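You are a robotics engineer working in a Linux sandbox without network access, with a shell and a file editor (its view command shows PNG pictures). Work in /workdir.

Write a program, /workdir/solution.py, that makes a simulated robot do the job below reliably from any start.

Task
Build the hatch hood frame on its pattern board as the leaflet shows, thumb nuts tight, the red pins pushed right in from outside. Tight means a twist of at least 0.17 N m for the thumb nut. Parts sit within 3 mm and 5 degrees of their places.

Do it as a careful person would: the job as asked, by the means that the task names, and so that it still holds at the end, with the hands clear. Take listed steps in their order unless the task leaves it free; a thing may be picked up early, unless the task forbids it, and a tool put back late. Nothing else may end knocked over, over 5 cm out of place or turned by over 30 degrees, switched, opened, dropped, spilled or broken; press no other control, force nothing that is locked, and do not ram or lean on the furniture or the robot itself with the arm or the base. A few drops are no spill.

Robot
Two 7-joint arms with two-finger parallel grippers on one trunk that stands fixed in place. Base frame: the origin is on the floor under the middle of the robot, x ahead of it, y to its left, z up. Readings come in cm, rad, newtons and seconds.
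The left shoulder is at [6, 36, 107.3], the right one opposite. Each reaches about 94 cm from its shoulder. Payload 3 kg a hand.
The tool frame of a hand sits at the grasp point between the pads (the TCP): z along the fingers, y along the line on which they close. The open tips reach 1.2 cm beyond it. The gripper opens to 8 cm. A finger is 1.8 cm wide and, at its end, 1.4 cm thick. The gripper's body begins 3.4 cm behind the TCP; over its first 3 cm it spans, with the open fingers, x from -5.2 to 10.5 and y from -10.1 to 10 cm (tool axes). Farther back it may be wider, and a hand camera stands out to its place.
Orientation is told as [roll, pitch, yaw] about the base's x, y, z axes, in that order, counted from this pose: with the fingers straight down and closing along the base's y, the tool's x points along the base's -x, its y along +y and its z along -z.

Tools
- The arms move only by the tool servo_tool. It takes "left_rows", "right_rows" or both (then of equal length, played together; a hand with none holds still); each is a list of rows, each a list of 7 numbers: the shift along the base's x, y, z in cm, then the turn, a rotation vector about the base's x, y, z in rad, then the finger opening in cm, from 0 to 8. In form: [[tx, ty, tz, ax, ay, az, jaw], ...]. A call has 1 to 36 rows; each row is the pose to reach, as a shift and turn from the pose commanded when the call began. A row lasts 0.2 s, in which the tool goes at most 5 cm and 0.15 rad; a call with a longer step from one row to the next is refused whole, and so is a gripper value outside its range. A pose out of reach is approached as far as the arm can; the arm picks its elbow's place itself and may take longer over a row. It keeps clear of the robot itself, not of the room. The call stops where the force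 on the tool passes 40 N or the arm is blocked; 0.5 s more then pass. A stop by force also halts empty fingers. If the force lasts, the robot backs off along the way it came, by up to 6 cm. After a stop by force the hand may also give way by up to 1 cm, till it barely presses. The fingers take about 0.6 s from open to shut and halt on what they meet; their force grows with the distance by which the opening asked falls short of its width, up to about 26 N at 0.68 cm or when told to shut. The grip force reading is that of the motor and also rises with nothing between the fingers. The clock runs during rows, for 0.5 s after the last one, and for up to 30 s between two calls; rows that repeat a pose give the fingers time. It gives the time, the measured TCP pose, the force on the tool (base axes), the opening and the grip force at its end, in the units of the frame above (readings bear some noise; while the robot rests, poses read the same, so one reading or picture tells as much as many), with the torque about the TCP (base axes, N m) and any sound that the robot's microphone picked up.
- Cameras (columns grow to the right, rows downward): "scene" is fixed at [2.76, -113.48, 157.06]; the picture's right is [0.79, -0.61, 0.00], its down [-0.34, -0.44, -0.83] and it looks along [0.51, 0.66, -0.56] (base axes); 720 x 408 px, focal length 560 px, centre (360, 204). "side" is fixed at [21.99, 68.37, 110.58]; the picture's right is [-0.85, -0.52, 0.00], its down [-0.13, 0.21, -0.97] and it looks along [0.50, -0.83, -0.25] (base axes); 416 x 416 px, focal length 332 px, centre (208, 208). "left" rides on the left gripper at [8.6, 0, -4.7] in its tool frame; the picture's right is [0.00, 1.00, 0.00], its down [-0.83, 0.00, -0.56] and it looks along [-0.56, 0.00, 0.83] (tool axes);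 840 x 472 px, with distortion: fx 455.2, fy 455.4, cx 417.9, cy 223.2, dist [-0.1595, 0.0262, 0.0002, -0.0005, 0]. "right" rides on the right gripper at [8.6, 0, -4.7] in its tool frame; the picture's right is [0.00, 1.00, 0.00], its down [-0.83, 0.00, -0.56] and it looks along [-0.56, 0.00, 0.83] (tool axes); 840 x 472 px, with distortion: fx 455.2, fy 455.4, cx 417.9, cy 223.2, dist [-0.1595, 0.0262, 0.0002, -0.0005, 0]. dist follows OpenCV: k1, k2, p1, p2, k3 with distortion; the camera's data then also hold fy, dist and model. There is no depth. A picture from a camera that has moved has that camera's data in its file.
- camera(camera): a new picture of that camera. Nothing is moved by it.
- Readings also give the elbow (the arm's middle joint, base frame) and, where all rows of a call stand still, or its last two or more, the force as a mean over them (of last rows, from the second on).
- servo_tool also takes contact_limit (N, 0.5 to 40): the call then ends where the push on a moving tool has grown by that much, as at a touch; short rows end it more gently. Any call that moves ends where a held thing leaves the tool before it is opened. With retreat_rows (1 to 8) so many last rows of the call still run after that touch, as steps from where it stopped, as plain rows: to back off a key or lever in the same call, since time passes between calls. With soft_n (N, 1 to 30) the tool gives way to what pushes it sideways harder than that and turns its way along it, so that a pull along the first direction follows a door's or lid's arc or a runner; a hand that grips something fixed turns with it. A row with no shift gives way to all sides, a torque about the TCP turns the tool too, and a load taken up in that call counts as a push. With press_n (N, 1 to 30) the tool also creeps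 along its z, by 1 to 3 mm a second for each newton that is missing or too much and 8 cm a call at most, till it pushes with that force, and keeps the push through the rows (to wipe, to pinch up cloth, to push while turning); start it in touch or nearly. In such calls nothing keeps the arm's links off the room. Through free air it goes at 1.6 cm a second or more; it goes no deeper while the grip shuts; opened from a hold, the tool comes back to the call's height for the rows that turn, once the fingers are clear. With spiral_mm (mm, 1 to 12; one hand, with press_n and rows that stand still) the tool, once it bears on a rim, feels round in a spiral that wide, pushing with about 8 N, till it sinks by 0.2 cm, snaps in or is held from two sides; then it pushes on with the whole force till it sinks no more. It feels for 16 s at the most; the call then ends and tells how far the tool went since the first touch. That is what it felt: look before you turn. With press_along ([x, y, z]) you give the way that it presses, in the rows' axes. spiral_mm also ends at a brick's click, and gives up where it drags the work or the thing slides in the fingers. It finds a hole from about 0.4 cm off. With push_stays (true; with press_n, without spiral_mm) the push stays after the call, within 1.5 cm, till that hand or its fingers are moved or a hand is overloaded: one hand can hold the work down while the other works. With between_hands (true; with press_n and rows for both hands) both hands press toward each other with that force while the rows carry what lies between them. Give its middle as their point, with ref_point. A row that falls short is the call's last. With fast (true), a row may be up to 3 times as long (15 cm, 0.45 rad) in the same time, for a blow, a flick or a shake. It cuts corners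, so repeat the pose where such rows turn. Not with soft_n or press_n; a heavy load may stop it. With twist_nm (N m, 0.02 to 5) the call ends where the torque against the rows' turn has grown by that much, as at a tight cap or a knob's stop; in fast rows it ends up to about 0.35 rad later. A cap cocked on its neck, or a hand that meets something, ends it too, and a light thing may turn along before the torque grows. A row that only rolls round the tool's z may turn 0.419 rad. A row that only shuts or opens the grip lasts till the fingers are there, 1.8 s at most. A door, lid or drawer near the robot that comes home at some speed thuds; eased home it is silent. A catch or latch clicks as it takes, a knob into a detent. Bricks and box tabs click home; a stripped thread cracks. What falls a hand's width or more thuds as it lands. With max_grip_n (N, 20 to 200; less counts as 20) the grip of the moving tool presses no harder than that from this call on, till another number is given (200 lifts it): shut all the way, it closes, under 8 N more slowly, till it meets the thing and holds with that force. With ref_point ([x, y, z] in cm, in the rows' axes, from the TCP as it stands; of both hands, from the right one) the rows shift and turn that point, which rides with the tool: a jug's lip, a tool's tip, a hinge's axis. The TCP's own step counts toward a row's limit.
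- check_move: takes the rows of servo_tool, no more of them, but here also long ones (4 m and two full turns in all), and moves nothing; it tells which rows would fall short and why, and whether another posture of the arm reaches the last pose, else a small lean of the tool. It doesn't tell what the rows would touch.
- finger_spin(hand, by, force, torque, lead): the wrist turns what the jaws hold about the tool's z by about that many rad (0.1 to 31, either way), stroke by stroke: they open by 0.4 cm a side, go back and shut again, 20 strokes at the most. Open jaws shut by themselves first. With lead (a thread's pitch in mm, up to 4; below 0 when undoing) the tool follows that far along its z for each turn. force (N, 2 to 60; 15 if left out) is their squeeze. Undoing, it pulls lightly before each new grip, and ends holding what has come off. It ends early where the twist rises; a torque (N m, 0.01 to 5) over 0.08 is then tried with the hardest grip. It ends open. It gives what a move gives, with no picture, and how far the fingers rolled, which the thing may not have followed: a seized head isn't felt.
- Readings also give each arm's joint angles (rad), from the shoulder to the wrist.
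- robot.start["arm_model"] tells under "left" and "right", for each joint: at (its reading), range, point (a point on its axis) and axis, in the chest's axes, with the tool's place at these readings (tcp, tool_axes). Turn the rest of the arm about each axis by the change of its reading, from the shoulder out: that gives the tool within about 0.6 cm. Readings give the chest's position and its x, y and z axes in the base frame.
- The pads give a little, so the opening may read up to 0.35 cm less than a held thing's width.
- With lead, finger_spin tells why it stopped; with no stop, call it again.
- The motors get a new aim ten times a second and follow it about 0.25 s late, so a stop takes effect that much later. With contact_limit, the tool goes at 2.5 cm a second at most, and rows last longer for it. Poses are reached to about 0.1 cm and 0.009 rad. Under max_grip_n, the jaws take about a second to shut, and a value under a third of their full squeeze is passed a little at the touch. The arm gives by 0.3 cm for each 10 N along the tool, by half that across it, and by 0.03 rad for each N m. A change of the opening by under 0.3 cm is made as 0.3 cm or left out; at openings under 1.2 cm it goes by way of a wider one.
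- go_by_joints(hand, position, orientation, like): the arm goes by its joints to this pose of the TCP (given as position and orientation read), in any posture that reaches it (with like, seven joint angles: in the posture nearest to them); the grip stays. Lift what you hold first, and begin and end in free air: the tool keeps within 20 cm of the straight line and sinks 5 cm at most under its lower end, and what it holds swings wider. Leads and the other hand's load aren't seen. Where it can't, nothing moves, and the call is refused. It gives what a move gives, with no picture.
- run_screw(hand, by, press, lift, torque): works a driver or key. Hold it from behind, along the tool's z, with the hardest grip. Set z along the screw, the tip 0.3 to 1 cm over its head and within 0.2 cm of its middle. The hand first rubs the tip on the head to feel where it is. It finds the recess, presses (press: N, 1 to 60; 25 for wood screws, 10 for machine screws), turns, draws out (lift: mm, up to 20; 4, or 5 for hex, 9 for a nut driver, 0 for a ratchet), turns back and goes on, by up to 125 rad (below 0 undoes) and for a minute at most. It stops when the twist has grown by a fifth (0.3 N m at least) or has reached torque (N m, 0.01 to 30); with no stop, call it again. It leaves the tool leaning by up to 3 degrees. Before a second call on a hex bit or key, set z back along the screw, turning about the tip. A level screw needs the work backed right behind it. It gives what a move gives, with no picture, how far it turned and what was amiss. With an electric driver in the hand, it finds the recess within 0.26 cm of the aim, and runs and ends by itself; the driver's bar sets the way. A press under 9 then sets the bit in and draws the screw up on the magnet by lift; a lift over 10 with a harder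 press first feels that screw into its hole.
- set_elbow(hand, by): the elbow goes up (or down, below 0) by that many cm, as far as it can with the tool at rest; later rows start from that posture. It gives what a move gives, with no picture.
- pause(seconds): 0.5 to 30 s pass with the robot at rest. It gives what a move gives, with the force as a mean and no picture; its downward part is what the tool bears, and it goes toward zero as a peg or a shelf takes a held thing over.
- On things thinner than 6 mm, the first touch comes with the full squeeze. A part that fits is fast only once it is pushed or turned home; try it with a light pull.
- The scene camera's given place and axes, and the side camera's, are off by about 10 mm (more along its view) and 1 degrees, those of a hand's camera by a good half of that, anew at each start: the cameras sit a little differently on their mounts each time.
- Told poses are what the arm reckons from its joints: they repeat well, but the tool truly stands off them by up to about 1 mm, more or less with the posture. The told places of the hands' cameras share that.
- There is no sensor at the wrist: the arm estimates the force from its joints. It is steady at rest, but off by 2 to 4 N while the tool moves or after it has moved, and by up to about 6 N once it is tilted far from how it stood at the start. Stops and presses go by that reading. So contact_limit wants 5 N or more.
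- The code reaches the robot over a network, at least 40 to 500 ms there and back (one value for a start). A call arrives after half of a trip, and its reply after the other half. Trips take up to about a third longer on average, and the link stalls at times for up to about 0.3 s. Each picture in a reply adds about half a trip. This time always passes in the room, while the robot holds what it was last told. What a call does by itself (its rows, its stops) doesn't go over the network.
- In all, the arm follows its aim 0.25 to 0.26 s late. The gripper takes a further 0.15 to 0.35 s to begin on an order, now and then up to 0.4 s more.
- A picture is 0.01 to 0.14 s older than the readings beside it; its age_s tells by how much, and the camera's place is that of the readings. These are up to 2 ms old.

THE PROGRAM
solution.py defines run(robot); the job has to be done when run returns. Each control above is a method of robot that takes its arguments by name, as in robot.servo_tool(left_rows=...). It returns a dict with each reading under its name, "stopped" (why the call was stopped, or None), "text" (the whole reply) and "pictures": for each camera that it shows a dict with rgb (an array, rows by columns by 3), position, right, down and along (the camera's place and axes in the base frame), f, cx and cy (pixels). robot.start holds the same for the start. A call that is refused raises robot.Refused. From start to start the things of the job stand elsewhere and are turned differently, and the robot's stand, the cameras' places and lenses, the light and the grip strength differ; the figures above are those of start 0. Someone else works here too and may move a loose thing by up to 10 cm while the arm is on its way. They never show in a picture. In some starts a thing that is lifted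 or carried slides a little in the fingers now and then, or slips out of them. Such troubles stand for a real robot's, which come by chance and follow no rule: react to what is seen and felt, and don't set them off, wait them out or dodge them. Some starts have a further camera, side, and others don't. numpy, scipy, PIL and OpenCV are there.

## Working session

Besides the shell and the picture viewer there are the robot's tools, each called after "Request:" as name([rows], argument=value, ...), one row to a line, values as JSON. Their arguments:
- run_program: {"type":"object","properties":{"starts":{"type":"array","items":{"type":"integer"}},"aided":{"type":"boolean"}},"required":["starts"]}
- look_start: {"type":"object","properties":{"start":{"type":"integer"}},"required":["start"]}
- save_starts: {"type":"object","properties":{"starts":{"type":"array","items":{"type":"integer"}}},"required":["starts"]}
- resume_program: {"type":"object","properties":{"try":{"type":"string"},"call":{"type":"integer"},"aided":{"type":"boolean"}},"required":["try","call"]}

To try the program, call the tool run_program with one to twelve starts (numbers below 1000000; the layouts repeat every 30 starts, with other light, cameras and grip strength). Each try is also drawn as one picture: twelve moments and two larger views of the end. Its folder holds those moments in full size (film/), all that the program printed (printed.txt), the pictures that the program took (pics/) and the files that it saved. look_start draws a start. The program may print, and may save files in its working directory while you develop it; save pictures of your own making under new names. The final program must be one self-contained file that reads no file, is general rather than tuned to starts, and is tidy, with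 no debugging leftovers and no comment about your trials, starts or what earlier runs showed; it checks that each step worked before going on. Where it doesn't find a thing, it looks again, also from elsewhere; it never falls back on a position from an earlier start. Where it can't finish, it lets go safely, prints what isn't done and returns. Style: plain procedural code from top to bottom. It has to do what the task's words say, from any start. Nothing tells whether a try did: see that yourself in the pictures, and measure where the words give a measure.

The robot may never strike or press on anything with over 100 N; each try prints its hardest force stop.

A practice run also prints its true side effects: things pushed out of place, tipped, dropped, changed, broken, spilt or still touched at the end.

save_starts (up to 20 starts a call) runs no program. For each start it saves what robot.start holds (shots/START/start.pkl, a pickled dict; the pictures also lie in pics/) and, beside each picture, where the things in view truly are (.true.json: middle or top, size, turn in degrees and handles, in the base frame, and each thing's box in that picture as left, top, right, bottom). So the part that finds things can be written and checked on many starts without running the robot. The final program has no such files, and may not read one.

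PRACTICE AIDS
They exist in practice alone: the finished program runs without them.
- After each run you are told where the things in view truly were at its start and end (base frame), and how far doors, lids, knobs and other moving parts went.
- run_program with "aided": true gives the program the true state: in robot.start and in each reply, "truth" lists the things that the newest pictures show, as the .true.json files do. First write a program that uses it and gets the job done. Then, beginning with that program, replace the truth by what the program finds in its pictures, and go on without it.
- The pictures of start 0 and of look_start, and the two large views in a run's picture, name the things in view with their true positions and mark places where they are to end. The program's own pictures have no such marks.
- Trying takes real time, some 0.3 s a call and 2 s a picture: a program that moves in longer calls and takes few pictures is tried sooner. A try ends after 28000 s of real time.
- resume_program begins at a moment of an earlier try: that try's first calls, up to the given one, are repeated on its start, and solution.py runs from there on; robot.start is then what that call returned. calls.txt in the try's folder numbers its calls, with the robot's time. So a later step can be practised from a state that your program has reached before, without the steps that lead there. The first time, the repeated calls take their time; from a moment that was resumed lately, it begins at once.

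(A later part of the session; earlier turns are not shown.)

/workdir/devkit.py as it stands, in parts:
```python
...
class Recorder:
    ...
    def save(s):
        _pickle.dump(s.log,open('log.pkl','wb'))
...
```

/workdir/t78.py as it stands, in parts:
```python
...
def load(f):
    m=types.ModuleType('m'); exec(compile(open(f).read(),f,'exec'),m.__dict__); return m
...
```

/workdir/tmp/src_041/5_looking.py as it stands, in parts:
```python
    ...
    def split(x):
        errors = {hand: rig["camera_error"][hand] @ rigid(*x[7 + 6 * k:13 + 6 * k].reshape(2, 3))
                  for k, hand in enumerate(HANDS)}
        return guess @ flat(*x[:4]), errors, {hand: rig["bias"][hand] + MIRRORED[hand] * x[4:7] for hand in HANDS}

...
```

Request:
run_program(starts=[63,64,65,66,67,68,69,70,71,72,73,74], aided=false)

```text
start 63: the program ran to its end; ended at 1879 s after 903 calls; force stops 0; side effects: none; picture: runs/041_start63/film.png
truly, at the start (base frame, cm): teak pad middle [71.8, 6.4, 75.0], turned -87.0 degrees; teak pad middle [78.5, 13.9, 75.0], turned -87.0 degrees; deck mount middle [57.2, -53.4, 75.6], turned -180.0 degrees; quick pin middle [57.7, -20.5, 74.7], turned -171.0 degrees; deck mount middle [58.7, -61.9, 75.6], turned 81.0 degrees; quick pin middle [58.4, -29.7, 74.7], turned 168.0 degrees; deck mount middle [65.4, -54.1, 75.6], turned 120.0 degrees; quick pin middle [57.4, -38.1, 74.7], turned 179.0 degrees; deck mount middle [84.2, -56.7, 75.6], turned -83.0 degrees; quick pin middle [56.3, -45.1, 74.7], turned 179.0 degrees; hood bow middle [74.0, 27.1, 83.6], turned 0.0 degrees; hood bow middle [74.0, 19.9, 83.6], turned 0.0 degrees; roof batten middle [73.3, -36.1, 74.5], turned -94.0 degrees; roof batten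 middle [75.7, -41.0, 74.5], turned -89.0 degrees; roof batten middle [73.4, -46.5, 74.5], turned -92.0 degrees; thumb nut middle [55.8, 14.3, 75.0], turned 112.0 degrees
truly, at the end (base frame, cm): teak pad middle [75.8, -29.0, 76.2], turned -90.0 degrees; teak pad middle [75.8, -3.0, 76.2], turned -90.0 degrees; deck mount middle [84.2, -3.1, 78.0], turned -90.0 degrees; quick pin middle [64.8, -30.1, 78.5], turned -8.0 degrees; deck mount middle [84.3, -29.0, 78.0], turned -91.0 degrees; quick pin middle [64.8, -1.9, 78.5], turned -179.0 degrees; deck mount middle [67.3, -29.0, 78.0], turned 90.0 degrees; quick pin middle [86.7, -30.2, 78.5], turned 8.0 degrees; deck mount middle [67.3, -3.0, 78.0], turned 90.0 degrees; quick pin middle [86.7, -2.1, 78.5], turned -5.0 degrees; hood bow middle [64.8, -16.0, 85.7], turned -90.0 degrees; hood bow middle [86.8, -16.1, 85.7], turned -90.0 degrees; roof batten middle [75.9, -21.5, 93.4], turned -90.0 degrees; roof batten middle [75.8, -16.0, 93.4], turned 90.0 degrees; roof batten middle [75.7, -10.5, 93.4], turned -90.0 degrees; thumb nut middle [81.6, -3.0, 77.9], turned 91.0 degrees
Trying again, as the mount did not come up.
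Trying again, as the right hand was stopped on its way.
Trying again, as the right hand was stopped on its way.
The frame is built.

start 64: the program ran to its end; ended at 2205 s after 989 calls; force stops 0; side effects: none; picture: runs/041_start64/film.png
truly, at the start (base frame, cm): teak pad middle [72.7, 10.6, 75.0], turned -83.0 degrees; teak pad middle [74.0, 18.0, 75.0], turned -90.0 degrees; deck mount middle [62.7, -49.3, 75.6], turned -82.0 degrees; quick pin middle [56.9, -15.4, 74.7], turned 168.0 degrees; deck mount middle [66.4, -55.8, 75.6], turned -112.0 degrees; quick pin middle [58.4, -22.5, 74.7], turned -174.0 degrees; deck mount middle [73.4, -49.1, 75.6], turned -78.0 degrees; quick pin middle [59.9, -31.9, 74.7], turned -174.0 degrees; deck mount middle [90.3, -50.0, 75.6], turned 128.0 degrees; quick pin middle [55.6, -42.1, 74.7], turned 173.0 degrees; hood bow middle [74.0, 32.1, 83.6], turned 0.0 degrees; hood bow middle [74.0, 24.9, 83.6], turned 0.0 degrees; roof batten middle [75.3, -32.4, 74.5], turned -84.0 degrees; roof batten middle [72.9, -38.5, 74.5], turned -87.0 degrees; roof batten middle [75.4, -43.6, 74.5], turned -91.0 degrees; thumb nut middle [55.3, 7.6, 75.0], turned 99.0 degrees
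truly, at the end (base frame, cm): teak pad middle [75.8, -24.0, 76.2], turned -90.0 degrees; teak pad middle [75.8, 2.0, 76.2], turned -90.0 degrees; deck mount middle [84.3, 2.0, 78.0], turned -90.0 degrees; quick pin middle [64.8, 3.1, 78.5], turned -178.0 degrees; deck mount middle [67.3, 2.0, 78.0], turned 90.0 degrees; quick pin middle [64.8, -25.0, 78.5], turned -8.0 degrees; deck mount middle [84.3, -24.0, 78.0], turned -91.0 degrees; quick pin middle [86.7, -25.1, 78.5], turned 8.0 degrees; deck mount middle [67.3, -24.0, 78.0], turned 90.0 degrees; quick pin middle [86.8, 3.1, 78.5], turned -5.0 degrees; hood bow middle [86.8, -11.0, 85.7], turned -90.0 degrees; hood bow middle [64.8, -10.9, 85.7], turned -90.0 degrees; roof batten middle [75.7, -16.4, 93.4], turned -90.0 degrees; roof batten middle [75.8, -5.4, 93.4], turned -90.0 degrees; roof batten middle [75.8, -10.9, 93.4], turned -90.0 degrees; thumb nut middle [70.0, 2.0, 77.9], turned 65.0 degrees
Trying again, as the right hand was stopped on its way.
Trying again, as the right hand was stopped on its way.
Trying again, as the right hand was stopped on its way.
Trying again, as the batten did not come up.
Trying again, as the batten did not come up.
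The frame is built.

start 65: the program ran to its end; ended at 1986 s after 869 calls; force stops 0; side effects: none; picture: runs/041_start65/film.png
truly, at the start (base frame, cm): teak pad middle [74.0, 11.2, 75.0], turned -90.0 degrees; teak pad middle [79.4, 17.8, 75.0], turned 89.0 degrees; deck mount middle [67.8, -47.9, 75.6], turned -94.0 degrees; quick pin middle [58.5, -16.1, 74.7], turned -176.0 degrees; deck mount middle [63.0, -56.0, 75.6], turned -95.0 degrees; quick pin middle [58.6, -24.8, 74.7], turned 173.0 degrees; deck mount middle [79.3, -51.1, 75.6], turned -83.0 degrees; quick pin middle [55.0, -30.1, 74.7], turned 178.0 degrees; deck mount middle [54.7, -48.0, 75.6], turned 162.0 degrees; quick pin middle [59.5, -39.9, 74.7], turned 159.0 degrees; hood bow middle [74.0, 32.1, 83.6], turned 0.0 degrees; hood bow middle [74.0, 24.9, 83.6], turned 0.0 degrees; roof batten middle [75.7, -31.6, 74.5], turned -92.0 degrees; roof batten middle [76.1, -38.3, 74.5], turned -94.0 degrees; roof batten middle [75.6, -43.5, 74.5], turned -90.0 degrees; thumb nut middle [56.6, 7.2, 75.0], turned -118.0 degrees
truly, at the end (base frame, cm): teak pad middle [75.8, -23.9, 76.2], turned -90.0 degrees; teak pad middle [75.8, 1.9, 76.2], turned 90.0 degrees; deck mount middle [67.3, -24.0, 78.0], turned 90.0 degrees; quick pin middle [64.7, 3.1, 78.5], turned 174.0 degrees; deck mount middle [67.3, 2.0, 78.0], turned 90.0 degrees; quick pin middle [64.8, -25.0, 78.5], turned -8.0 degrees; deck mount middle [84.4, -23.9, 78.0], turned -89.0 degrees; quick pin middle [86.9, -24.9, 78.5], turned 10.0 degrees; deck mount middle [84.2, 2.0, 78.0], turned -90.0 degrees; quick pin middle [86.7, 3.1, 78.5], turned -6.0 degrees; hood bow middle [86.8,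 -10.9, 85.7], turned -90.0 degrees; hood bow middle [64.7, -11.0, 85.7], turned -90.0 degrees; roof batten middle [75.8, -16.4, 93.4], turned 90.0 degrees; roof batten middle [75.8, -10.9, 93.4], turned 90.0 degrees; roof batten middle [75.8, -5.5, 93.4], turned -90.0 degrees; thumb nut middle [70.0, 2.0, 77.9], turned -139.0 degrees
Trying again, as the right hand was stopped on its way.
The frame is built.

start 66: the program ran to its end; ended at 1971 s after 870 calls; force stops 0; side effects: none; picture: runs/041_start66/film.png
truly, at the start (base frame, cm): teak pad middle [70.3, 9.9, 75.0], turned -90.0 degrees; teak pad middle [76.5, 18.6, 75.0], turned -85.0 degrees; deck mount middle [66.9, -53.1, 75.6], turned 159.0 degrees; quick pin middle [58.4, -16.5, 74.7], turned 178.0 degrees; deck mount middle [57.6, -53.3, 75.6], turned 9.0 degrees; quick pin middle [54.4, -16.8, 74.7], turned -179.0 degrees; deck mount middle [77.3, -51.6, 75.6], turned -108.0 degrees; quick pin middle [57.8, -27.1, 74.7], turned 153.0 degrees; deck mount middle [90.8, -50.0, 75.6], turned 93.0 degrees; quick pin middle [58.2, -36.7, 74.7], turned -164.0 degrees; hood bow middle [74.0, 32.1, 83.6], turned 0.0 degrees; hood bow middle [74.0, 24.9, 83.6], turned 0.0 degrees; roof batten middle [76.0, -32.4, 74.5], turned -90.0 degrees; roof batten middle [74.5, -38.8, 74.5], turned 89.0 degrees; roof batten middle [70.7, -45.8, 74.5], turned -91.0 degrees; thumb nut middle [58.7, 16.0, 75.0], turned 161.0 degrees
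truly, at the end (base frame, cm): teak pad middle [75.8, -24.0, 76.2], turned -90.0 degrees; teak pad middle [75.7, 1.9, 76.2], turned 90.0 degrees; deck mount middle [84.3, 1.9, 78.0], turned -90.0 degrees; quick pin middle [64.8, -25.1, 78.5], turned -7.0 degrees; deck mount middle [84.3, -24.0, 78.0], turned -91.0 degrees; quick pin middle [64.7, 3.0, 78.5], turned 173.0 degrees; deck mount middle [67.3, 1.9, 78.0], turned 91.0 degrees; quick pin middle [86.7, 3.0, 78.5], turned -4.0 degrees; deck mount middle [67.3, -24.0, 78.0], turned 90.0 degrees; quick pin middle [86.8, -25.2, 78.5], turned 8.0 degrees; hood bow middle [86.8, -11.0, 85.7], turned -90.0 degrees; hood bow middle [64.8, -11.1, 85.7], turned -90.0 degrees; roof batten middle [75.7, -16.6, 93.4], turned 90.0 degrees; roof batten middle [75.8, -11.0, 93.4], turned 90.0 degrees; roof batten middle [75.8, -5.5, 93.4], turned -90.0 degrees; thumb nut middle [70.0, -24.0, 77.9], turned 145.0 degrees
Trying again, as the pin is not where it was.
The frame is built.

start 67: the program ran to its end; ended at 1768 s after 744 calls; force stops 0; side effects: none; picture: runs/041_start67/film.png
truly, at the start (base frame, cm): teak pad middle [74.0, 11.2, 75.0], turned -90.0 degrees; teak pad middle [78.3, 18.0, 75.0], turned -84.0 degrees; deck mount middle [66.1, -48.1, 75.6], turned 103.0 degrees; quick pin middle [58.1, -14.7, 74.7], turned 158.0 degrees; deck mount middle [61.3, -55.7, 75.6], turned -84.0 degrees; quick pin middle [54.6, -21.6, 74.7], turned -180.0 degrees; deck mount middle [77.4, -48.5, 75.6], turned -81.0 degrees; quick pin middle [56.3, -31.9, 74.7], turned -148.0 degrees; deck mount middle [88.9, -49.7, 75.6], turned -85.0 degrees; quick pin middle [56.7, -39.3, 74.7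], turned -172.0 degrees; hood bow middle [74.0, 32.1, 83.6], turned 0.0 degrees; hood bow middle [74.0, 24.9, 83.6], turned 0.0 degrees; roof batten middle [75.9, -32.0, 74.5], turned -96.0 degrees; roof batten middle [74.6, -37.2, 74.5], turned -90.0 degrees; roof batten middle [81.1, -41.7, 74.5], turned -89.0 degrees; thumb nut middle [57.4, 14.6, 75.0], turned -42.0 degrees
truly, at the end (base frame, cm): teak pad middle [75.8, -24.0, 76.2], turned -90.0 degrees; teak pad middle [75.9, 2.0, 76.2], turned -90.0 degrees; deck mount middle [67.3, 2.0, 78.0], turned 90.0 degrees; quick pin middle [58.1, -14.7, 74.7], turned 158.0 degrees; deck mount middle [84.3, 2.0, 78.0], turned -90.0 degrees; quick pin middle [54.6, -21.6, 74.7], turned -180.0 degrees; deck mount middle [84.3, -24.0, 78.0], turned -90.0 degrees; quick pin middle [56.3, -31.9, 74.7], turned -148.0 degrees; deck mount middle [67.3, -23.9, 78.0], turned 90.0 degrees; quick pin middle [56.7, -39.3, 74.7], turned -172.0 degrees; hood bow middle [66.6, 4.6, 76.6], turned 9.0 degrees; hood bow middle [86.8, -11.0, 85.7], turned -90.0 degrees; roof batten middle [75.9, -32.0, 74.5], turned -96.0 degrees; roof batten middle [74.6, -37.2, 74.5], turned -90.0 degrees; roof batten middle [81.1, -41.7, 74.5], turned -89.0 degrees; thumb nut middle [70.0, 2.0, 77.9], turned -61.0 degrees
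Trying again, as the bow did not come up.
Trying again, as the robot refused a move (8.2571 is not a number from 0 to 8).
Stopped, as no way was found to fit a bow. Not fitted: 1 x bow, 4 x pin, 3 x batten

start 68: the program ran to its end; ended at 2490 s after 1029 calls; force stops 0; side effects: none; picture: runs/041_start68/film.png
truly, at the start (base frame, cm): teak pad middle [71.9, 7.5, 75.0], turned -91.0 degrees; teak pad middle [74.0, 13.0, 75.0], turned -90.0 degrees; deck mount middle [60.9, -57.9, 75.6], turned 153.0 degrees; quick pin middle [55.8, -19.2, 74.7], turned -178.0 degrees; deck mount middle [91.3, -57.5, 75.6], turned 163.0 degrees; quick pin middle [58.9, -29.4, 74.7], turned 164.0 degrees; deck mount middle [72.4, -53.3, 75.6], turned -76.0 degrees; quick pin middle [58.7, -37.7, 74.7], turned -169.0 degrees; deck mount middle [76.7, -59.5, 75.6], turned -101.0 degrees; quick pin middle [57.4, -49.2, 74.7], turned -155.0 degrees; hood bow middle [74.0, 27.1, 83.6], turned 0.0 degrees; hood bow middle [74.0, 19.9, 83.6], turned 0.0 degrees; roof batten middle [75.5, -37.7, 74.5], turned -87.0 degrees; roof batten middle [77.2, -42.8, 74.5], turned -91.0 degrees; roof batten middle [75.8, -47.6, 74.5], turned -90.0 degrees; thumb nut middle [54.4, 13.0, 75.0], turned 97.0 degrees
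truly, at the end (base frame, cm): teak pad middle [75.8, -29.0, 76.2], turned -90.0 degrees; teak pad middle [75.8, -3.0, 76.2], turned -90.0 degrees; deck mount middle [84.3, -2.9, 78.0], turned -90.0 degrees; quick pin middle [86.7, -30.0, 78.5], turned -172.0 degrees; deck mount middle [67.3, -29.0, 78.0], turned 91.0 degrees; quick pin middle [64.8, -2.0, 78.5], turned 176.0 degrees; deck mount middle [84.3, -29.0, 78.0], turned -90.0 degrees; quick pin middle [64.8, -30.1, 78.5], turned 2.0 degrees; deck mount middle [67.3, -3.0, 78.0], turned 90.0 degrees; quick pin middle [86.8, -1.8, 78.5], turned 10.0 degrees; hood bow middle [64.8, -16.0, 85.7], turned -90.0 degrees; hood bow middle [86.8, -15.9, 85.7], turned -90.0 degrees; roof batten middle [75.8, -21.4, 93.4], turned 90.0 degrees; roof batten middle [75.8, -15.9, 93.4], turned -90.0 degrees; roof batten middle [75.9, -10.5, 93.4], turned -90.0 degrees; thumb nut middle [81.6, -3.0, 77.9], turned 78.0 degrees
Trying again, as the fingers missed the mount.
Trying again, as the right hand was stopped on its way.
Trying again, as the right hand was stopped on its way.
Trying again, as the left hand was stopped on its way.
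Trying again, as the left hand was stopped on its way.
Trying again, as the right hand was stopped on its way.
The frame is built.

start 69: the program ran to its end; ended at 2243 s after 1037 calls; force stops 0; side effects: none; picture: runs/041_start69/film.png
truly, at the start (base frame, cm): teak pad middle [72.5, 10.6, 75.0], turned -94.0 degrees; teak pad middle [76.3, 18.0, 75.0], turned -84.0 degrees; deck mount middle [75.8, -56.9, 75.6], turned 109.0 degrees; quick pin middle [57.5, -15.3, 74.7], turned 169.0 degrees; deck mount middle [64.5, -49.8, 75.6], turned 50.0 degrees; quick pin middle [56.1, -23.8, 74.7], turned 164.0 degrees; deck mount middle [80.6, -49.8, 75.6], turned -103.0 degrees; quick pin middle [56.6, -31.4, 74.7], turned -163.0 degrees; deck mount middle [92.6, -51.7, 75.6], turned -179.0 degrees; quick pin middle [59.8, -39.9, 74.7], turned 174.0 degrees; hood bow middle [74.0, 32.1, 83.6], turned 0.0 degrees; hood bow middle [74.0, 24.9, 83.6], turned 0.0 degrees; roof batten middle [74.6, -32.8, 74.5], turned -86.0 degrees; roof batten middle [77.3, -37.7, 74.5], turned -88.0 degrees; roof batten middle [78.9, -43.3, 74.5], turned -91.0 degrees; thumb nut middle [54.3, 12.7, 75.0], turned -121.0 degrees
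truly, at the end (base frame, cm): teak pad middle [75.8, -24.0, 76.2], turned -90.0 degrees; teak pad middle [75.8, 1.9, 76.2], turned -90.0 degrees; deck mount middle [67.3, 1.9, 78.0], turned 90.0 degrees; quick pin middle [64.8, -25.1, 78.5], turned -7.0 degrees; deck mount middle [84.2, 1.9, 78.0], turned -90.0 degrees; quick pin middle [64.7, 3.0, 78.5], turned -2.0 degrees; deck mount middle [84.3, -24.0, 78.0], turned -91.0 degrees; quick pin middle [86.7, 3.0, 78.5], turned -6.0 degrees; deck mount middle [67.3, -24.0, 78.0], turned 90.0 degrees; quick pin middle [86.9, -25.1, 78.5], turned 8.0 degrees; hood bow middle [86.8, -11.0, 85.7], turned -90.0 degrees; hood bow middle [64.8, -11.0, 85.7], turned 90.0 degrees; roof batten middle [75.8, -16.5, 93.4], turned 90.0 degrees; roof batten middle [75.8, -11.0, 93.4], turned 90.0 degrees; roof batten middle [75.8, -5.5, 93.4], turned -90.0 degrees; thumb nut middle [70.0, 2.0, 77.9], turned -163.0 degrees
Trying again, as the right hand was stopped on its way.
Trying again, as the bow did not come up.
Trying again, as something is in the way to the pin.
Trying again, as the right hand was stopped on its way.
The frame is built.

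start 70: the program ran to its end; ended at 1981 s after 913 calls; force stops 0; side effects: none; picture: runs/041_start70/film.png
truly, at the start (base frame, cm): teak pad middle [74.5, 11.9, 75.0], turned 88.0 degrees; teak pad middle [72.6, 18.9, 75.0], turned -89.0 degrees; deck mount middle [66.1, -49.2, 75.6], turned -61.0 degrees; quick pin middle [58.6, -14.7, 74.7], turned -180.0 degrees; deck mount middle [61.7, -56.1, 75.6], turned -79.0 degrees; quick pin middle [56.2, -24.0, 74.7], turned -163.0 degrees; deck mount middle [76.5, -49.7, 75.6], turned 24.0 degrees; quick pin middle [56.3, -32.6, 74.7], turned -170.0 degrees; deck mount middle [89.8, -54.5, 75.6], turned -63.0 degrees; quick pin middle [58.1, -42.3, 74.7], turned 150.0 degrees; hood bow middle [74.0, 32.1, 83.6], turned 0.0 degrees; hood bow middle [74.0, 24.9, 83.6], turned 0.0 degrees; roof batten middle [75.8, -32.5, 74.5], turned -90.0 degrees; roof batten middle [77.9, -37.6, 74.5], turned -87.0 degrees; roof batten middle [80.5, -41.9, 74.5], turned -89.0 degrees; thumb nut middle [55.5, 8.1, 75.0], turned -64.0 degrees
truly, at the end (base frame, cm): teak pad middle [75.8, -24.0, 76.2], turned 90.0 degrees; teak pad middle [75.8, 2.0, 76.2], turned -90.0 degrees; deck mount middle [84.3, -24.0, 78.0], turned -90.0 degrees; quick pin middle [64.8, -25.0, 78.5], turned -7.0 degrees; deck mount middle [84.3, 1.9, 78.0], turned -90.0 degrees; quick pin middle [64.8, 3.0, 78.5], turned 173.0 degrees; deck mount middle [67.3, 2.0, 78.0], turned 90.0 degrees; quick pin middle [86.8, 3.0, 78.5], turned -4.0 degrees; deck mount middle [67.2, -23.9, 78.0], turned 90.0 degrees; quick pin middle [86.9, -25.1, 78.5], turned 9.0 degrees; hood bow middle [86.8, -11.0, 85.7], turned -90.0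 degrees; hood bow middle [64.8, -11.0, 85.7], turned -90.0 degrees; roof batten middle [75.7, -16.5, 93.4], turned 90.0 degrees; roof batten middle [75.8, -11.0, 93.4], turned 90.0 degrees; roof batten middle [75.8, -5.4, 93.4], turned -90.0 degrees; thumb nut middle [70.0, 2.0, 77.9], turned -81.0 degrees
Trying again, as the pad did not come up.
Trying again, as the right hand was stopped on its way.
The frame is built.

start 71: the program ran to its end; ended at 1201 s after 308 calls; force stops 0; side effects: hood mount1 on the floor; picture: runs/041_start71/film.png
truly, at the start (base frame, cm): teak pad middle [67.3, 10.1, 75.0], turned -84.0 degrees; teak pad middle [73.0, 18.4, 75.0], turned -94.0 degrees; deck mount middle [66.0, -49.9, 75.6], turned -155.0 degrees; quick pin middle [58.7, -15.8, 74.7], turned 179.0 degrees; deck mount middle [56.0, -53.7, 75.6], turned 14.0 degrees; quick pin middle [57.1, -25.0, 74.7], turned 158.0 degrees; deck mount middle [85.1, -48.6, 75.6], turned -85.0 degrees; quick pin middle [57.6, -33.1, 74.7], turned 174.0 degrees; deck mount middle [76.6, -51.1, 75.6], turned -14.0 degrees; quick pin middle [56.6, -41.8, 74.7], turned -156.0 degrees; hood bow middle [74.0, 32.1, 83.6], turned 0.0 degrees; hood bow middle [74.0, 24.9, 83.6], turned 0.0 degrees; roof batten middle [75.8, -31.8, 74.5], turned -92.0 degrees; roof batten middle [73.2, -38.7, 74.5], turned -91.0 degrees; roof batten middle [76.0, -42.8, 74.5], turned -90.0 degrees; thumb nut middle [55.9, 21.2, 75.0], turned 72.0 degrees
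truly, at the end (base frame, cm): teak pad middle [75.9, -24.0, 76.2], turned -90.0 degrees; teak pad middle [75.9, 2.0, 76.2], turned -90.0 degrees; deck mount middle [66.0, -49.9, 75.6], turned -155.0 degrees; quick pin middle [58.7, -15.8, 74.7], turned 179.0 degrees; deck mount middle [43.3, -114.8, 1.6], turned 133.0 degrees; quick pin middle [57.1, -25.0, 74.7], turned 158.0 degrees; deck mount middle [85.1, -48.6, 75.6], turned -85.0 degrees; quick pin middle [57.6, -33.1, 74.7], turned 174.0 degrees; deck mount middle [76.6, -51.1, 75.6], turned -14.0 degrees; quick pin middle [56.6, -41.8, 74.7], turned -156.0 degrees; hood bow middle [74.0, 32.1, 83.6], turned 0.0 degrees; hood bow middle [74.0, 24.9, 83.6], turned 0.0 degrees; roof batten middle [75.8, -31.8, 74.5], turned -92.0 degrees; roof batten middle [73.2, -38.7, 74.5], turned -91.0 degrees; roof batten middle [76.0, -42.8, 74.5], turned -90.0 degrees; thumb nut middle [55.9, 21.2, 75.0], turned 72.0 degrees
Trying again, as a mount was lost.
Trying again, as a mount was lost.
Trying again, as a mount was lost.
Trying again, as a mount was lost.
Stopped, as no way was found to fit a mount. Not fitted: 4 x mount, 4 x nut, 2 x bow, 4 x pin, 3 x batten

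start 72: the program ran to its end; ended at 2004 s after 928 calls; force stops 0; side effects: none; picture: runs/041_start72/film.png
truly, at the start (base frame, cm): teak pad middle [74.0, 11.2, 75.0], turned -90.0 degrees; teak pad middle [73.2, 18.1, 75.0], turned -87.0 degrees; deck mount middle [69.2, -50.3, 75.6], turned -93.0 degrees; quick pin middle [55.0, -15.8, 74.7], turned -180.0 degrees; deck mount middle [57.7, -53.9, 75.6], turned 42.0 degrees; quick pin middle [59.1, -19.3, 74.7], turned -171.0 degrees; deck mount middle [56.8, -46.0, 75.6], turned -98.0 degrees; quick pin middle [58.7, -27.9, 74.7], turned -154.0 degrees; deck mount middle [81.5, -53.2, 75.6], turned 35.0 degrees; quick pin middle [57.2, -36.3, 74.7], turned 153.0 degrees; hood bow middle [74.0, 32.1, 83.6], turned 0.0 degrees; hood bow middle [74.0, 24.9, 83.6], turned 0.0 degrees; roof batten middle [75.4, -32.3, 74.5], turned -86.0 degrees; roof batten middle [75.5, -37.3, 74.5], turned -92.0 degrees; roof batten middle [79.2, -44.7, 74.5], turned -89.0 degrees; thumb nut middle [55.8, 11.6, 75.0], turned -88.0 degrees
truly, at the end (base frame, cm): teak pad middle [75.8, -24.0, 76.2], turned -90.0 degrees; teak pad middle [75.8, 2.0, 76.2], turned -90.0 degrees; deck mount middle [84.4, -24.0, 78.0], turned -91.0 degrees; quick pin middle [64.7, 3.1, 78.5], turned 175.0 degrees; deck mount middle [84.3, 1.9, 78.0], turned -90.0 degrees; quick pin middle [64.8, -25.0, 78.5], turned -7.0 degrees; deck mount middle [67.3, 2.0, 78.0], turned 90.0 degrees; quick pin middle [86.9, -25.1, 78.5], turned 8.0 degrees; deck mount middle [67.3, -23.9, 78.0], turned 90.0 degrees; quick pin middle [86.8, 3.0, 78.5], turned -5.0 degrees; hood bow middle [86.8, -11.0, 85.7], turned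 -90.0 degrees; hood bow middle [64.8, -10.9, 85.7], turned 90.0 degrees; roof batten middle [75.7, -16.5, 93.4], turned -90.0 degrees; roof batten middle [75.8, -11.0, 93.4], turned -91.0 degrees; roof batten middle [75.8, -5.4, 93.4], turned -90.0 degrees; thumb nut middle [70.0, 2.0, 77.9], turned -115.0 degrees
Trying again, as the pad has moved.
Trying again, as something is in the way to the pad.
Trying again, as the bow did not come up.
The frame is built.

start 73: the program ran to its end; ended at 2787 s after 1096 calls; force stops 0; side effects: none; picture: runs/041_start73/film.png
truly, at the start (base frame, cm): teak pad middle [71.4, 9.8, 75.0], turned -89.0 degrees; teak pad middle [75.0, 17.1, 75.0], turned -93.0 degrees; deck mount middle [62.4, -49.4, 75.6], turned 90.0 degrees; quick pin middle [55.1, -13.8, 74.7], turned 168.0 degrees; deck mount middle [68.2, -56.7, 75.6], turned -111.0 degrees; quick pin middle [58.7, -10.9, 74.7], turned 177.0 degrees; deck mount middle [78.9, -54.0, 75.6], turned 9.0 degrees; quick pin middle [58.3, -30.6, 74.7], turned 177.0 degrees; deck mount middle [89.9, -49.3, 75.6], turned 55.0 degrees; quick pin middle [56.5, -42.5, 74.7], turned 178.0 degrees; hood bow middle [74.0, 32.1, 83.6], turned 0.0 degrees; hood bow middle [74.0, 24.9, 83.6], turned 0.0 degrees; roof batten middle [75.7, -32.7, 74.5], turned -95.0 degrees; roof batten middle [75.1, -39.0, 74.5], turned -89.0 degrees; roof batten middle [76.0, -42.8, 74.5], turned -90.0 degrees; thumb nut middle [57.3, 17.4, 75.0], turned -84.0 degrees
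truly, at the end (base frame, cm): teak pad middle [75.8, -24.1, 76.2], turned -90.0 degrees; teak pad middle [75.8, 1.9, 76.2], turned -90.0 degrees; deck mount middle [84.3, 2.0, 78.0], turned -90.0 degrees; quick pin middle [64.8, 3.1, 78.5], turned 174.0 degrees; deck mount middle [84.4, -24.0, 78.0], turned -89.0 degrees; quick pin middle [64.8, -25.0, 78.5], turned -9.0 degrees; deck mount middle [67.3, 2.0, 78.0], turned 90.0 degrees; quick pin middle [86.9, -25.0, 78.5], turned 9.0 degrees; deck mount middle [67.3, -24.0, 78.0], turned 89.0 degrees; quick pin middle [86.8, 3.0, 78.5], turned -5.0 degrees; hood bow middle [86.8, -11.0, 85.7], turned -90.0 degrees; hood bow middle [64.8, -11.0, 85.7], turned -90.0 degrees; roof batten middle [75.7, -5.4, 93.4], turned 90.0 degrees; roof batten middle [75.8, -11.0, 93.4], turned 90.0 degrees; roof batten middle [75.8, -16.4, 93.4], turned -90.0 degrees; thumb nut middle [70.0, 2.0, 77.9], turned -108.0 degrees
Trying again, as the bow did not go in.
Trying again, as the bow did not go in.
The frame is built.

start 74: the program ran to its end; ended at 2045 s after 897 calls; force stops 1, the hardest at 40 N; side effects: none; picture: runs/041_start74/film.png
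truly, at the start (base frame, cm): teak pad middle [74.9, 10.5, 75.0], turned -89.0 degrees; teak pad middle [86.0, 18.9, 75.0], turned 85.0 degrees; deck mount middle [68.3, -56.2, 75.6], turned 90.0 degrees; quick pin middle [55.6, -15.0, 74.7], turned 172.0 degrees; deck mount middle [58.6, -53.2, 75.6], turned -117.0 degrees; quick pin middle [57.2, -22.1, 74.7], turned -168.0 degrees; deck mount middle [79.6, -48.4, 75.6], turned -81.0 degrees; quick pin middle [60.3, -32.2, 74.7], turned 175.0 degrees; deck mount middle [78.5, -56.1, 75.6], turned 59.0 degrees; quick pin middle [56.2, -39.4, 74.7], turned 177.0 degrees; hood bow middle [74.0, 32.1, 83.6], turned 0.0 degrees; hood bow middle [74.0, 24.9, 83.6], turned 0.0 degrees; roof batten middle [75.7, -31.5, 74.5], turned -93.0 degrees; roof batten middle [91.2, -36.1, 74.5], turned -90.0 degrees; roof batten middle [75.0, -42.6, 74.5], turned -86.0 degrees; thumb nut middle [62.9, 19.2, 75.0], turned -99.0 degrees
truly, at the end (base frame, cm): teak pad middle [75.8, -23.9, 76.2], turned -90.0 degrees; teak pad middle [75.8, 2.0, 76.2], turned -90.0 degrees; deck mount middle [67.3, -24.0, 78.0], turned 91.0 degrees; quick pin middle [64.8, -25.1, 78.5], turned -5.0 degrees; deck mount middle [84.3, 1.9, 78.0], turned -90.0 degrees; quick pin middle [64.8, 3.0, 78.5], turned 175.0 degrees; deck mount middle [84.3, -24.0, 78.0], turned -90.0 degrees; quick pin middle [86.8, -25.0, 78.5], turned 8.0 degrees; deck mount middle [67.3, 2.0, 78.0], turned 90.0 degrees; quick pin middle [86.7, 3.0, 78.5], turned -4.0 degrees; hood bow middle [86.8, -11.0, 85.7], turned -90.0 degrees; hood bow middle [64.8, -11.0, 85.7], turned -90.0 degrees; roof batten middle [75.8, -11.0, 93.4], turned 90.0 degrees; roof batten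 middle [75.7, -16.6, 93.4], turned -90.0 degrees; roof batten middle [75.8, -5.5, 93.4], turned -90.0 degrees; thumb nut middle [70.0, -24.0, 77.9], turned -113.0 degrees
Trying again, as the pad has moved.
The frame is built.
```

```bash
cd /workdir && ls runs/041_start71 && ls runs/041_start71/pics | wc -l && ls runs/041_start71/film && grep -n camera runs/041_start71/calls.txt | awk '{print $1,$2}' | tr '\n' ';' | cut -c1-1500; echo; sed -n 130,175p runs/041_start71/calls.txt | tr '\n' ';'
```

```text
calls.txt
film
film.png
pics
printed.txt
solution.py
262
00_0s.png
01_32s.png
02_62s.png
03_101s.png
04_170s.png
05_214s.png
06_306s.png
07_446s.png
08_596s.png
09_773s.png
10_992s.png
11_1201s.png
1:1 0.1;3:3 1.9;7:7 10.6;9:9 18.8;11:11 26.6;13:13 31.9;15:15 39.0;17:17 44.1;20:20 56.4;22:22 62.0;24:24 66.1;26:26 71.6;28:28 76.0;30:30 81.0;32:32 83.3;34:34 93.6;36:36 95.8;38:38 98.4;40:40 101.5;43:43 110.3;45:45 113.0;47:47 115.8;49:49 118.5;51:51 120.9;53:53 123.3;55:55 157.2;61:61 169.8;63:63 172.0;65:65 173.9;67:67 177.2;70:70 181.4;73:73 195.8;80:80 208.9;82:82 214.5;88:88 224.8;90:90 227.0;92:92 229.0;95:95 233.4;98:98 237.2;101:101 260.3;112:112 283.8;116:116 297.4;119:119 306.2;121:121 339.0;123:123 347.5;125:125 379.7;128:128 386.3;133:133 426.6;135:135 429.3;137:137 431.5;139:139 434.7;141:141 441.7;143:143 446.0;146:146 455.9;148:148 458.1;150:150 460.6;152:152 464.0;154:154 466.7;156:156 469.1;159:159 474.8;161:161 479.7;163:163 482.3;165:165 515.8;167:167 522.9;169:169 555.7;171:171 564.2;173:173 596.3;176:176 602.7;179:179 639.8;181:181 642.6;183:183 644.9;185:185 648.3;187:187 654.8;189:189 659.0;192:192 668.9;194:194 671.2;196:196 673.6;198:198 676.8;200:200 679.5;202:202 681.9;205:205 687.5;207:207 692.4;209:209 694.8;211:211 728.4;213:213 735.5;216:216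 775.4;219:219 785.3;222:222 820.6;224:224 825.7;226:226 858.1;229:229 866.8;232:232 904.4;234:234 907.1;236:236 909.6;238:238 913.0;240:240 919.6;242:242 923.8;245:245 933.5;247:247 936.0;249:249 938.6;251:251 942.0;253:253 944.7;255:255 946.9;257:257 951.2;259:259 956.3;261:261 958.8;263:263 992.4;265:265 999.6;267:267 1032.4;269:269 1040.5;271:271 1072.6;274:274 1079.0;278:278 1117.1;280:280 1119.6;282:

130 421.7 s set_elbow;131 424.4 s servo_tool;132 426.5 s servo_tool;133 426.6 s camera;134 429.1 s servo_tool;135 429.3 s camera;136 431.3 s servo_tool;137 431.5 s camera;138 434.6 s servo_tool;139 434.7 s camera;140 441.5 s servo_tool;141 441.7 s camera;142 445.9 s servo_tool;143 446.0 s camera;144 450.2 s servo_tool;145 455.7 s servo_tool;146 455.9 s camera;147 457.9 s servo_tool;148 458.1 s camera;149 460.5 s servo_tool;150 460.6 s camera;151 463.9 s servo_tool;152 464.0 s camera;153 466.6 s servo_tool;154 466.7 s camera;155 468.9 s servo_tool;156 469.1 s camera;157 473.4 s servo_tool;158 474.6 s set_elbow;159 474.8 s camera;160 479.5 s servo_tool;161 479.7 s camera;162 482.1 s servo_tool;163 482.3 s camera;164 515.6 s servo_tool;165 515.8 s camera;166 522.8 s servo_tool;167 522.9 s camera;168 555.5 s servo_tool;169 555.7 s camera;170 564.0 s servo_tool;171 564.2 s camera;172 596.1 s servo_tool;173 596.3 s camera;174 601.5 s servo_tool;175 602.5 s set_elbow;
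```

View /workdir/runs/041_start71/film.png

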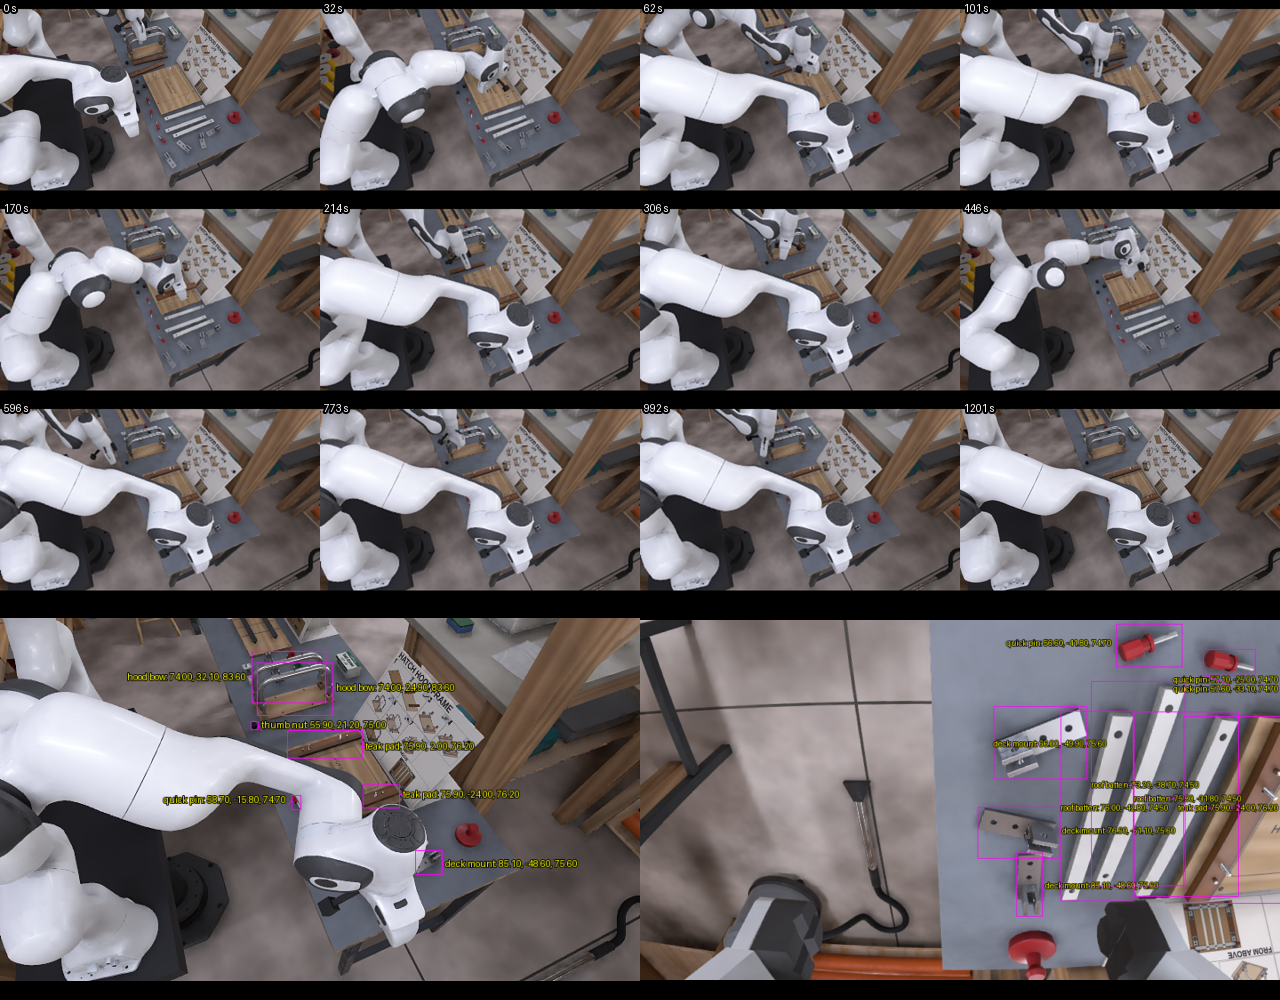

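View /workdir/runs/041_start67/film.png

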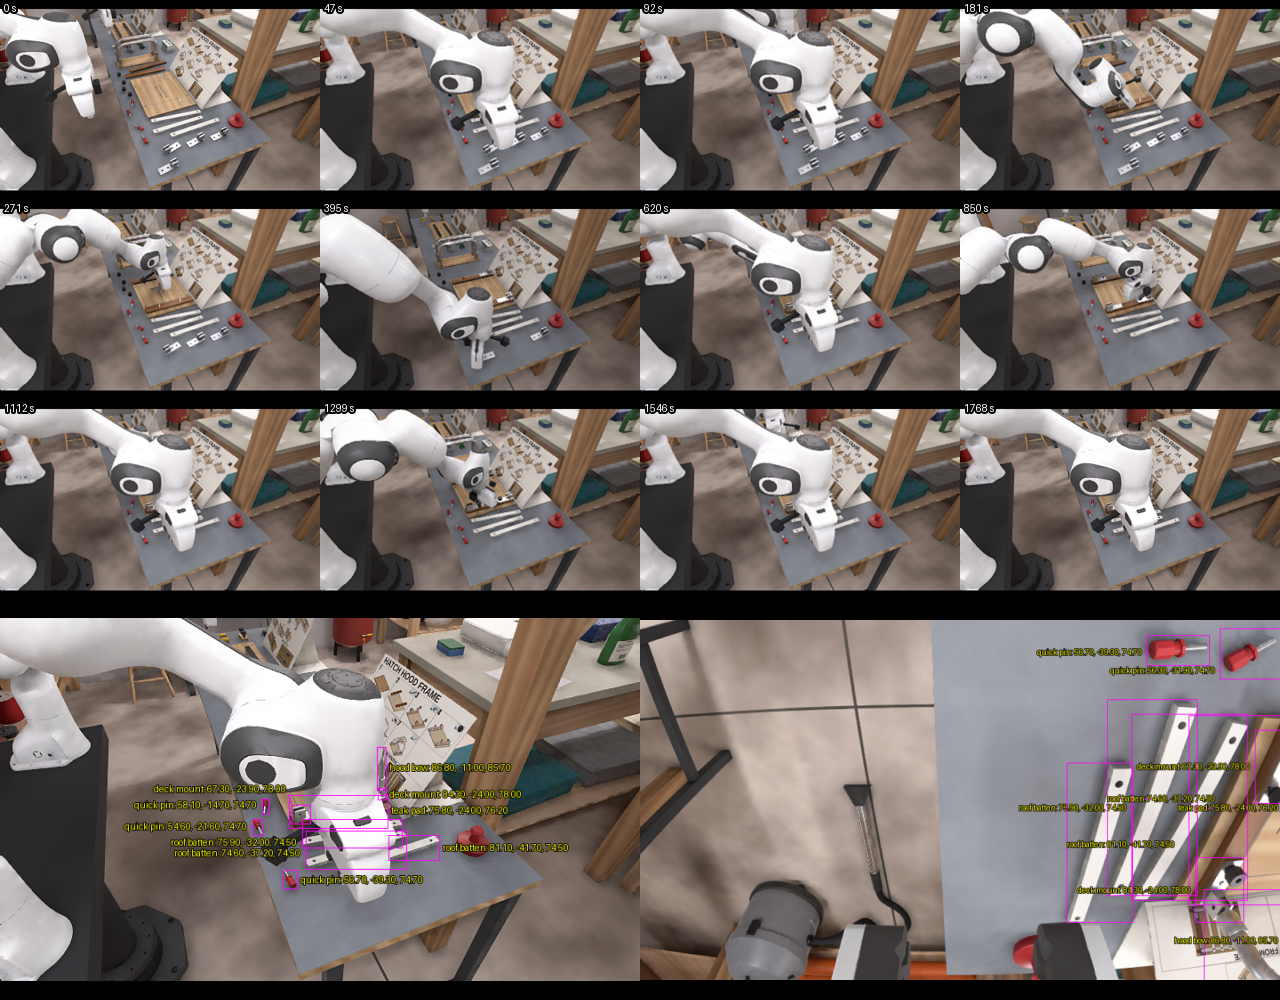

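```bash
cd /workdir && sed -n 95,122p runs/041_start71/calls.txt | tr '\n' ';'; echo; ls runs/041_start71/pics | grep png | sed -n 36,52p | tr '\n' ' '; echo; python - <<'E'
import glob,json
from PIL import Image,ImageDraw
fs=sorted(glob.glob('runs/041_start71/pics/*.png'),key=lambda f:int(f.split('/')[-1].split('_')[0]))
fs=[f for f in fs if not f.split('/')[-1].startswith('000_')]
sel=fs[38:44]
M=Image.new('RGB',(1680,1416))
for i,f in enumerate(sel):
    im=Image.open(f).convert('RGB'); ImageDraw.Draw(im).text((5,5),f.split('/')[-1],fill=(255,255,0)); M.paste(im,((i%2)*840,(i//2)*472))
    j=json.load(open(f[:-4]+'.json')); print(f,j['position'],j['along'])
M.resize((1344,1133)).save('tmp/m.png')
E
```

```text
95 233.4 s camera;96 235.4 s servo_tool;97 237.1 s servo_tool;98 237.2 s camera;99 255.7 s servo_tool;100 260.1 s servo_tool;101 260.3 s camera;102 261.6 s servo_tool;103 263.9 s servo_tool;104 265.6 s servo_tool;105 267.1 s servo_tool;106 276.0 s servo_tool;107 276.9 s servo_tool;108 278.2 s set_elbow;109 280.3 s servo_tool;110 282.0 s servo_tool;111 283.7 s servo_tool;112 283.8 s camera;113 290.9 s servo_tool;114 295.3 s servo_tool;115 297.2 s servo_tool;116 297.4 s camera;117 304.4 s servo_tool;118 306.0 s set_elbow;119 306.2 s camera;120 338.7 s servo_tool;121 339.0 s camera;122 347.3 s servo_tool;
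091_left.png 099_left.png 102_left.png 108_left.png 111_left.png 113_left.png 116_left.png 119_left.png 123_right.png 135_right.png 140_left.png 143_left.png 147_left.png 149_left.png 152_left.png 155_left.png 161_right.png 
runs/041_start71/pics/119_left.png [65.42, 1.79, 84.26] [0.7205, 0.02, -0.6932]
runs/041_start71/pics/123_right.png [57.42, -59.88, 85.29] [-0.1321, 0.5447, -0.8282]
runs/041_start71/pics/135_right.png [63.45, 11.97, 85.08] [-0.5605, 0.0023, -0.8281]
runs/041_start71/pics/140_left.png [48.23, 15.19, 101.07] [0.313, -0.1243, -0.9416]
runs/041_start71/pics/143_left.png [73.35, 4.86, 94.11] [-0.6929, 0.2848, -0.6624]
runs/041_start71/pics/147_left.png [72.37, 22.71, 100.06] [-0.3371, -0.0017, -0.9414]
```

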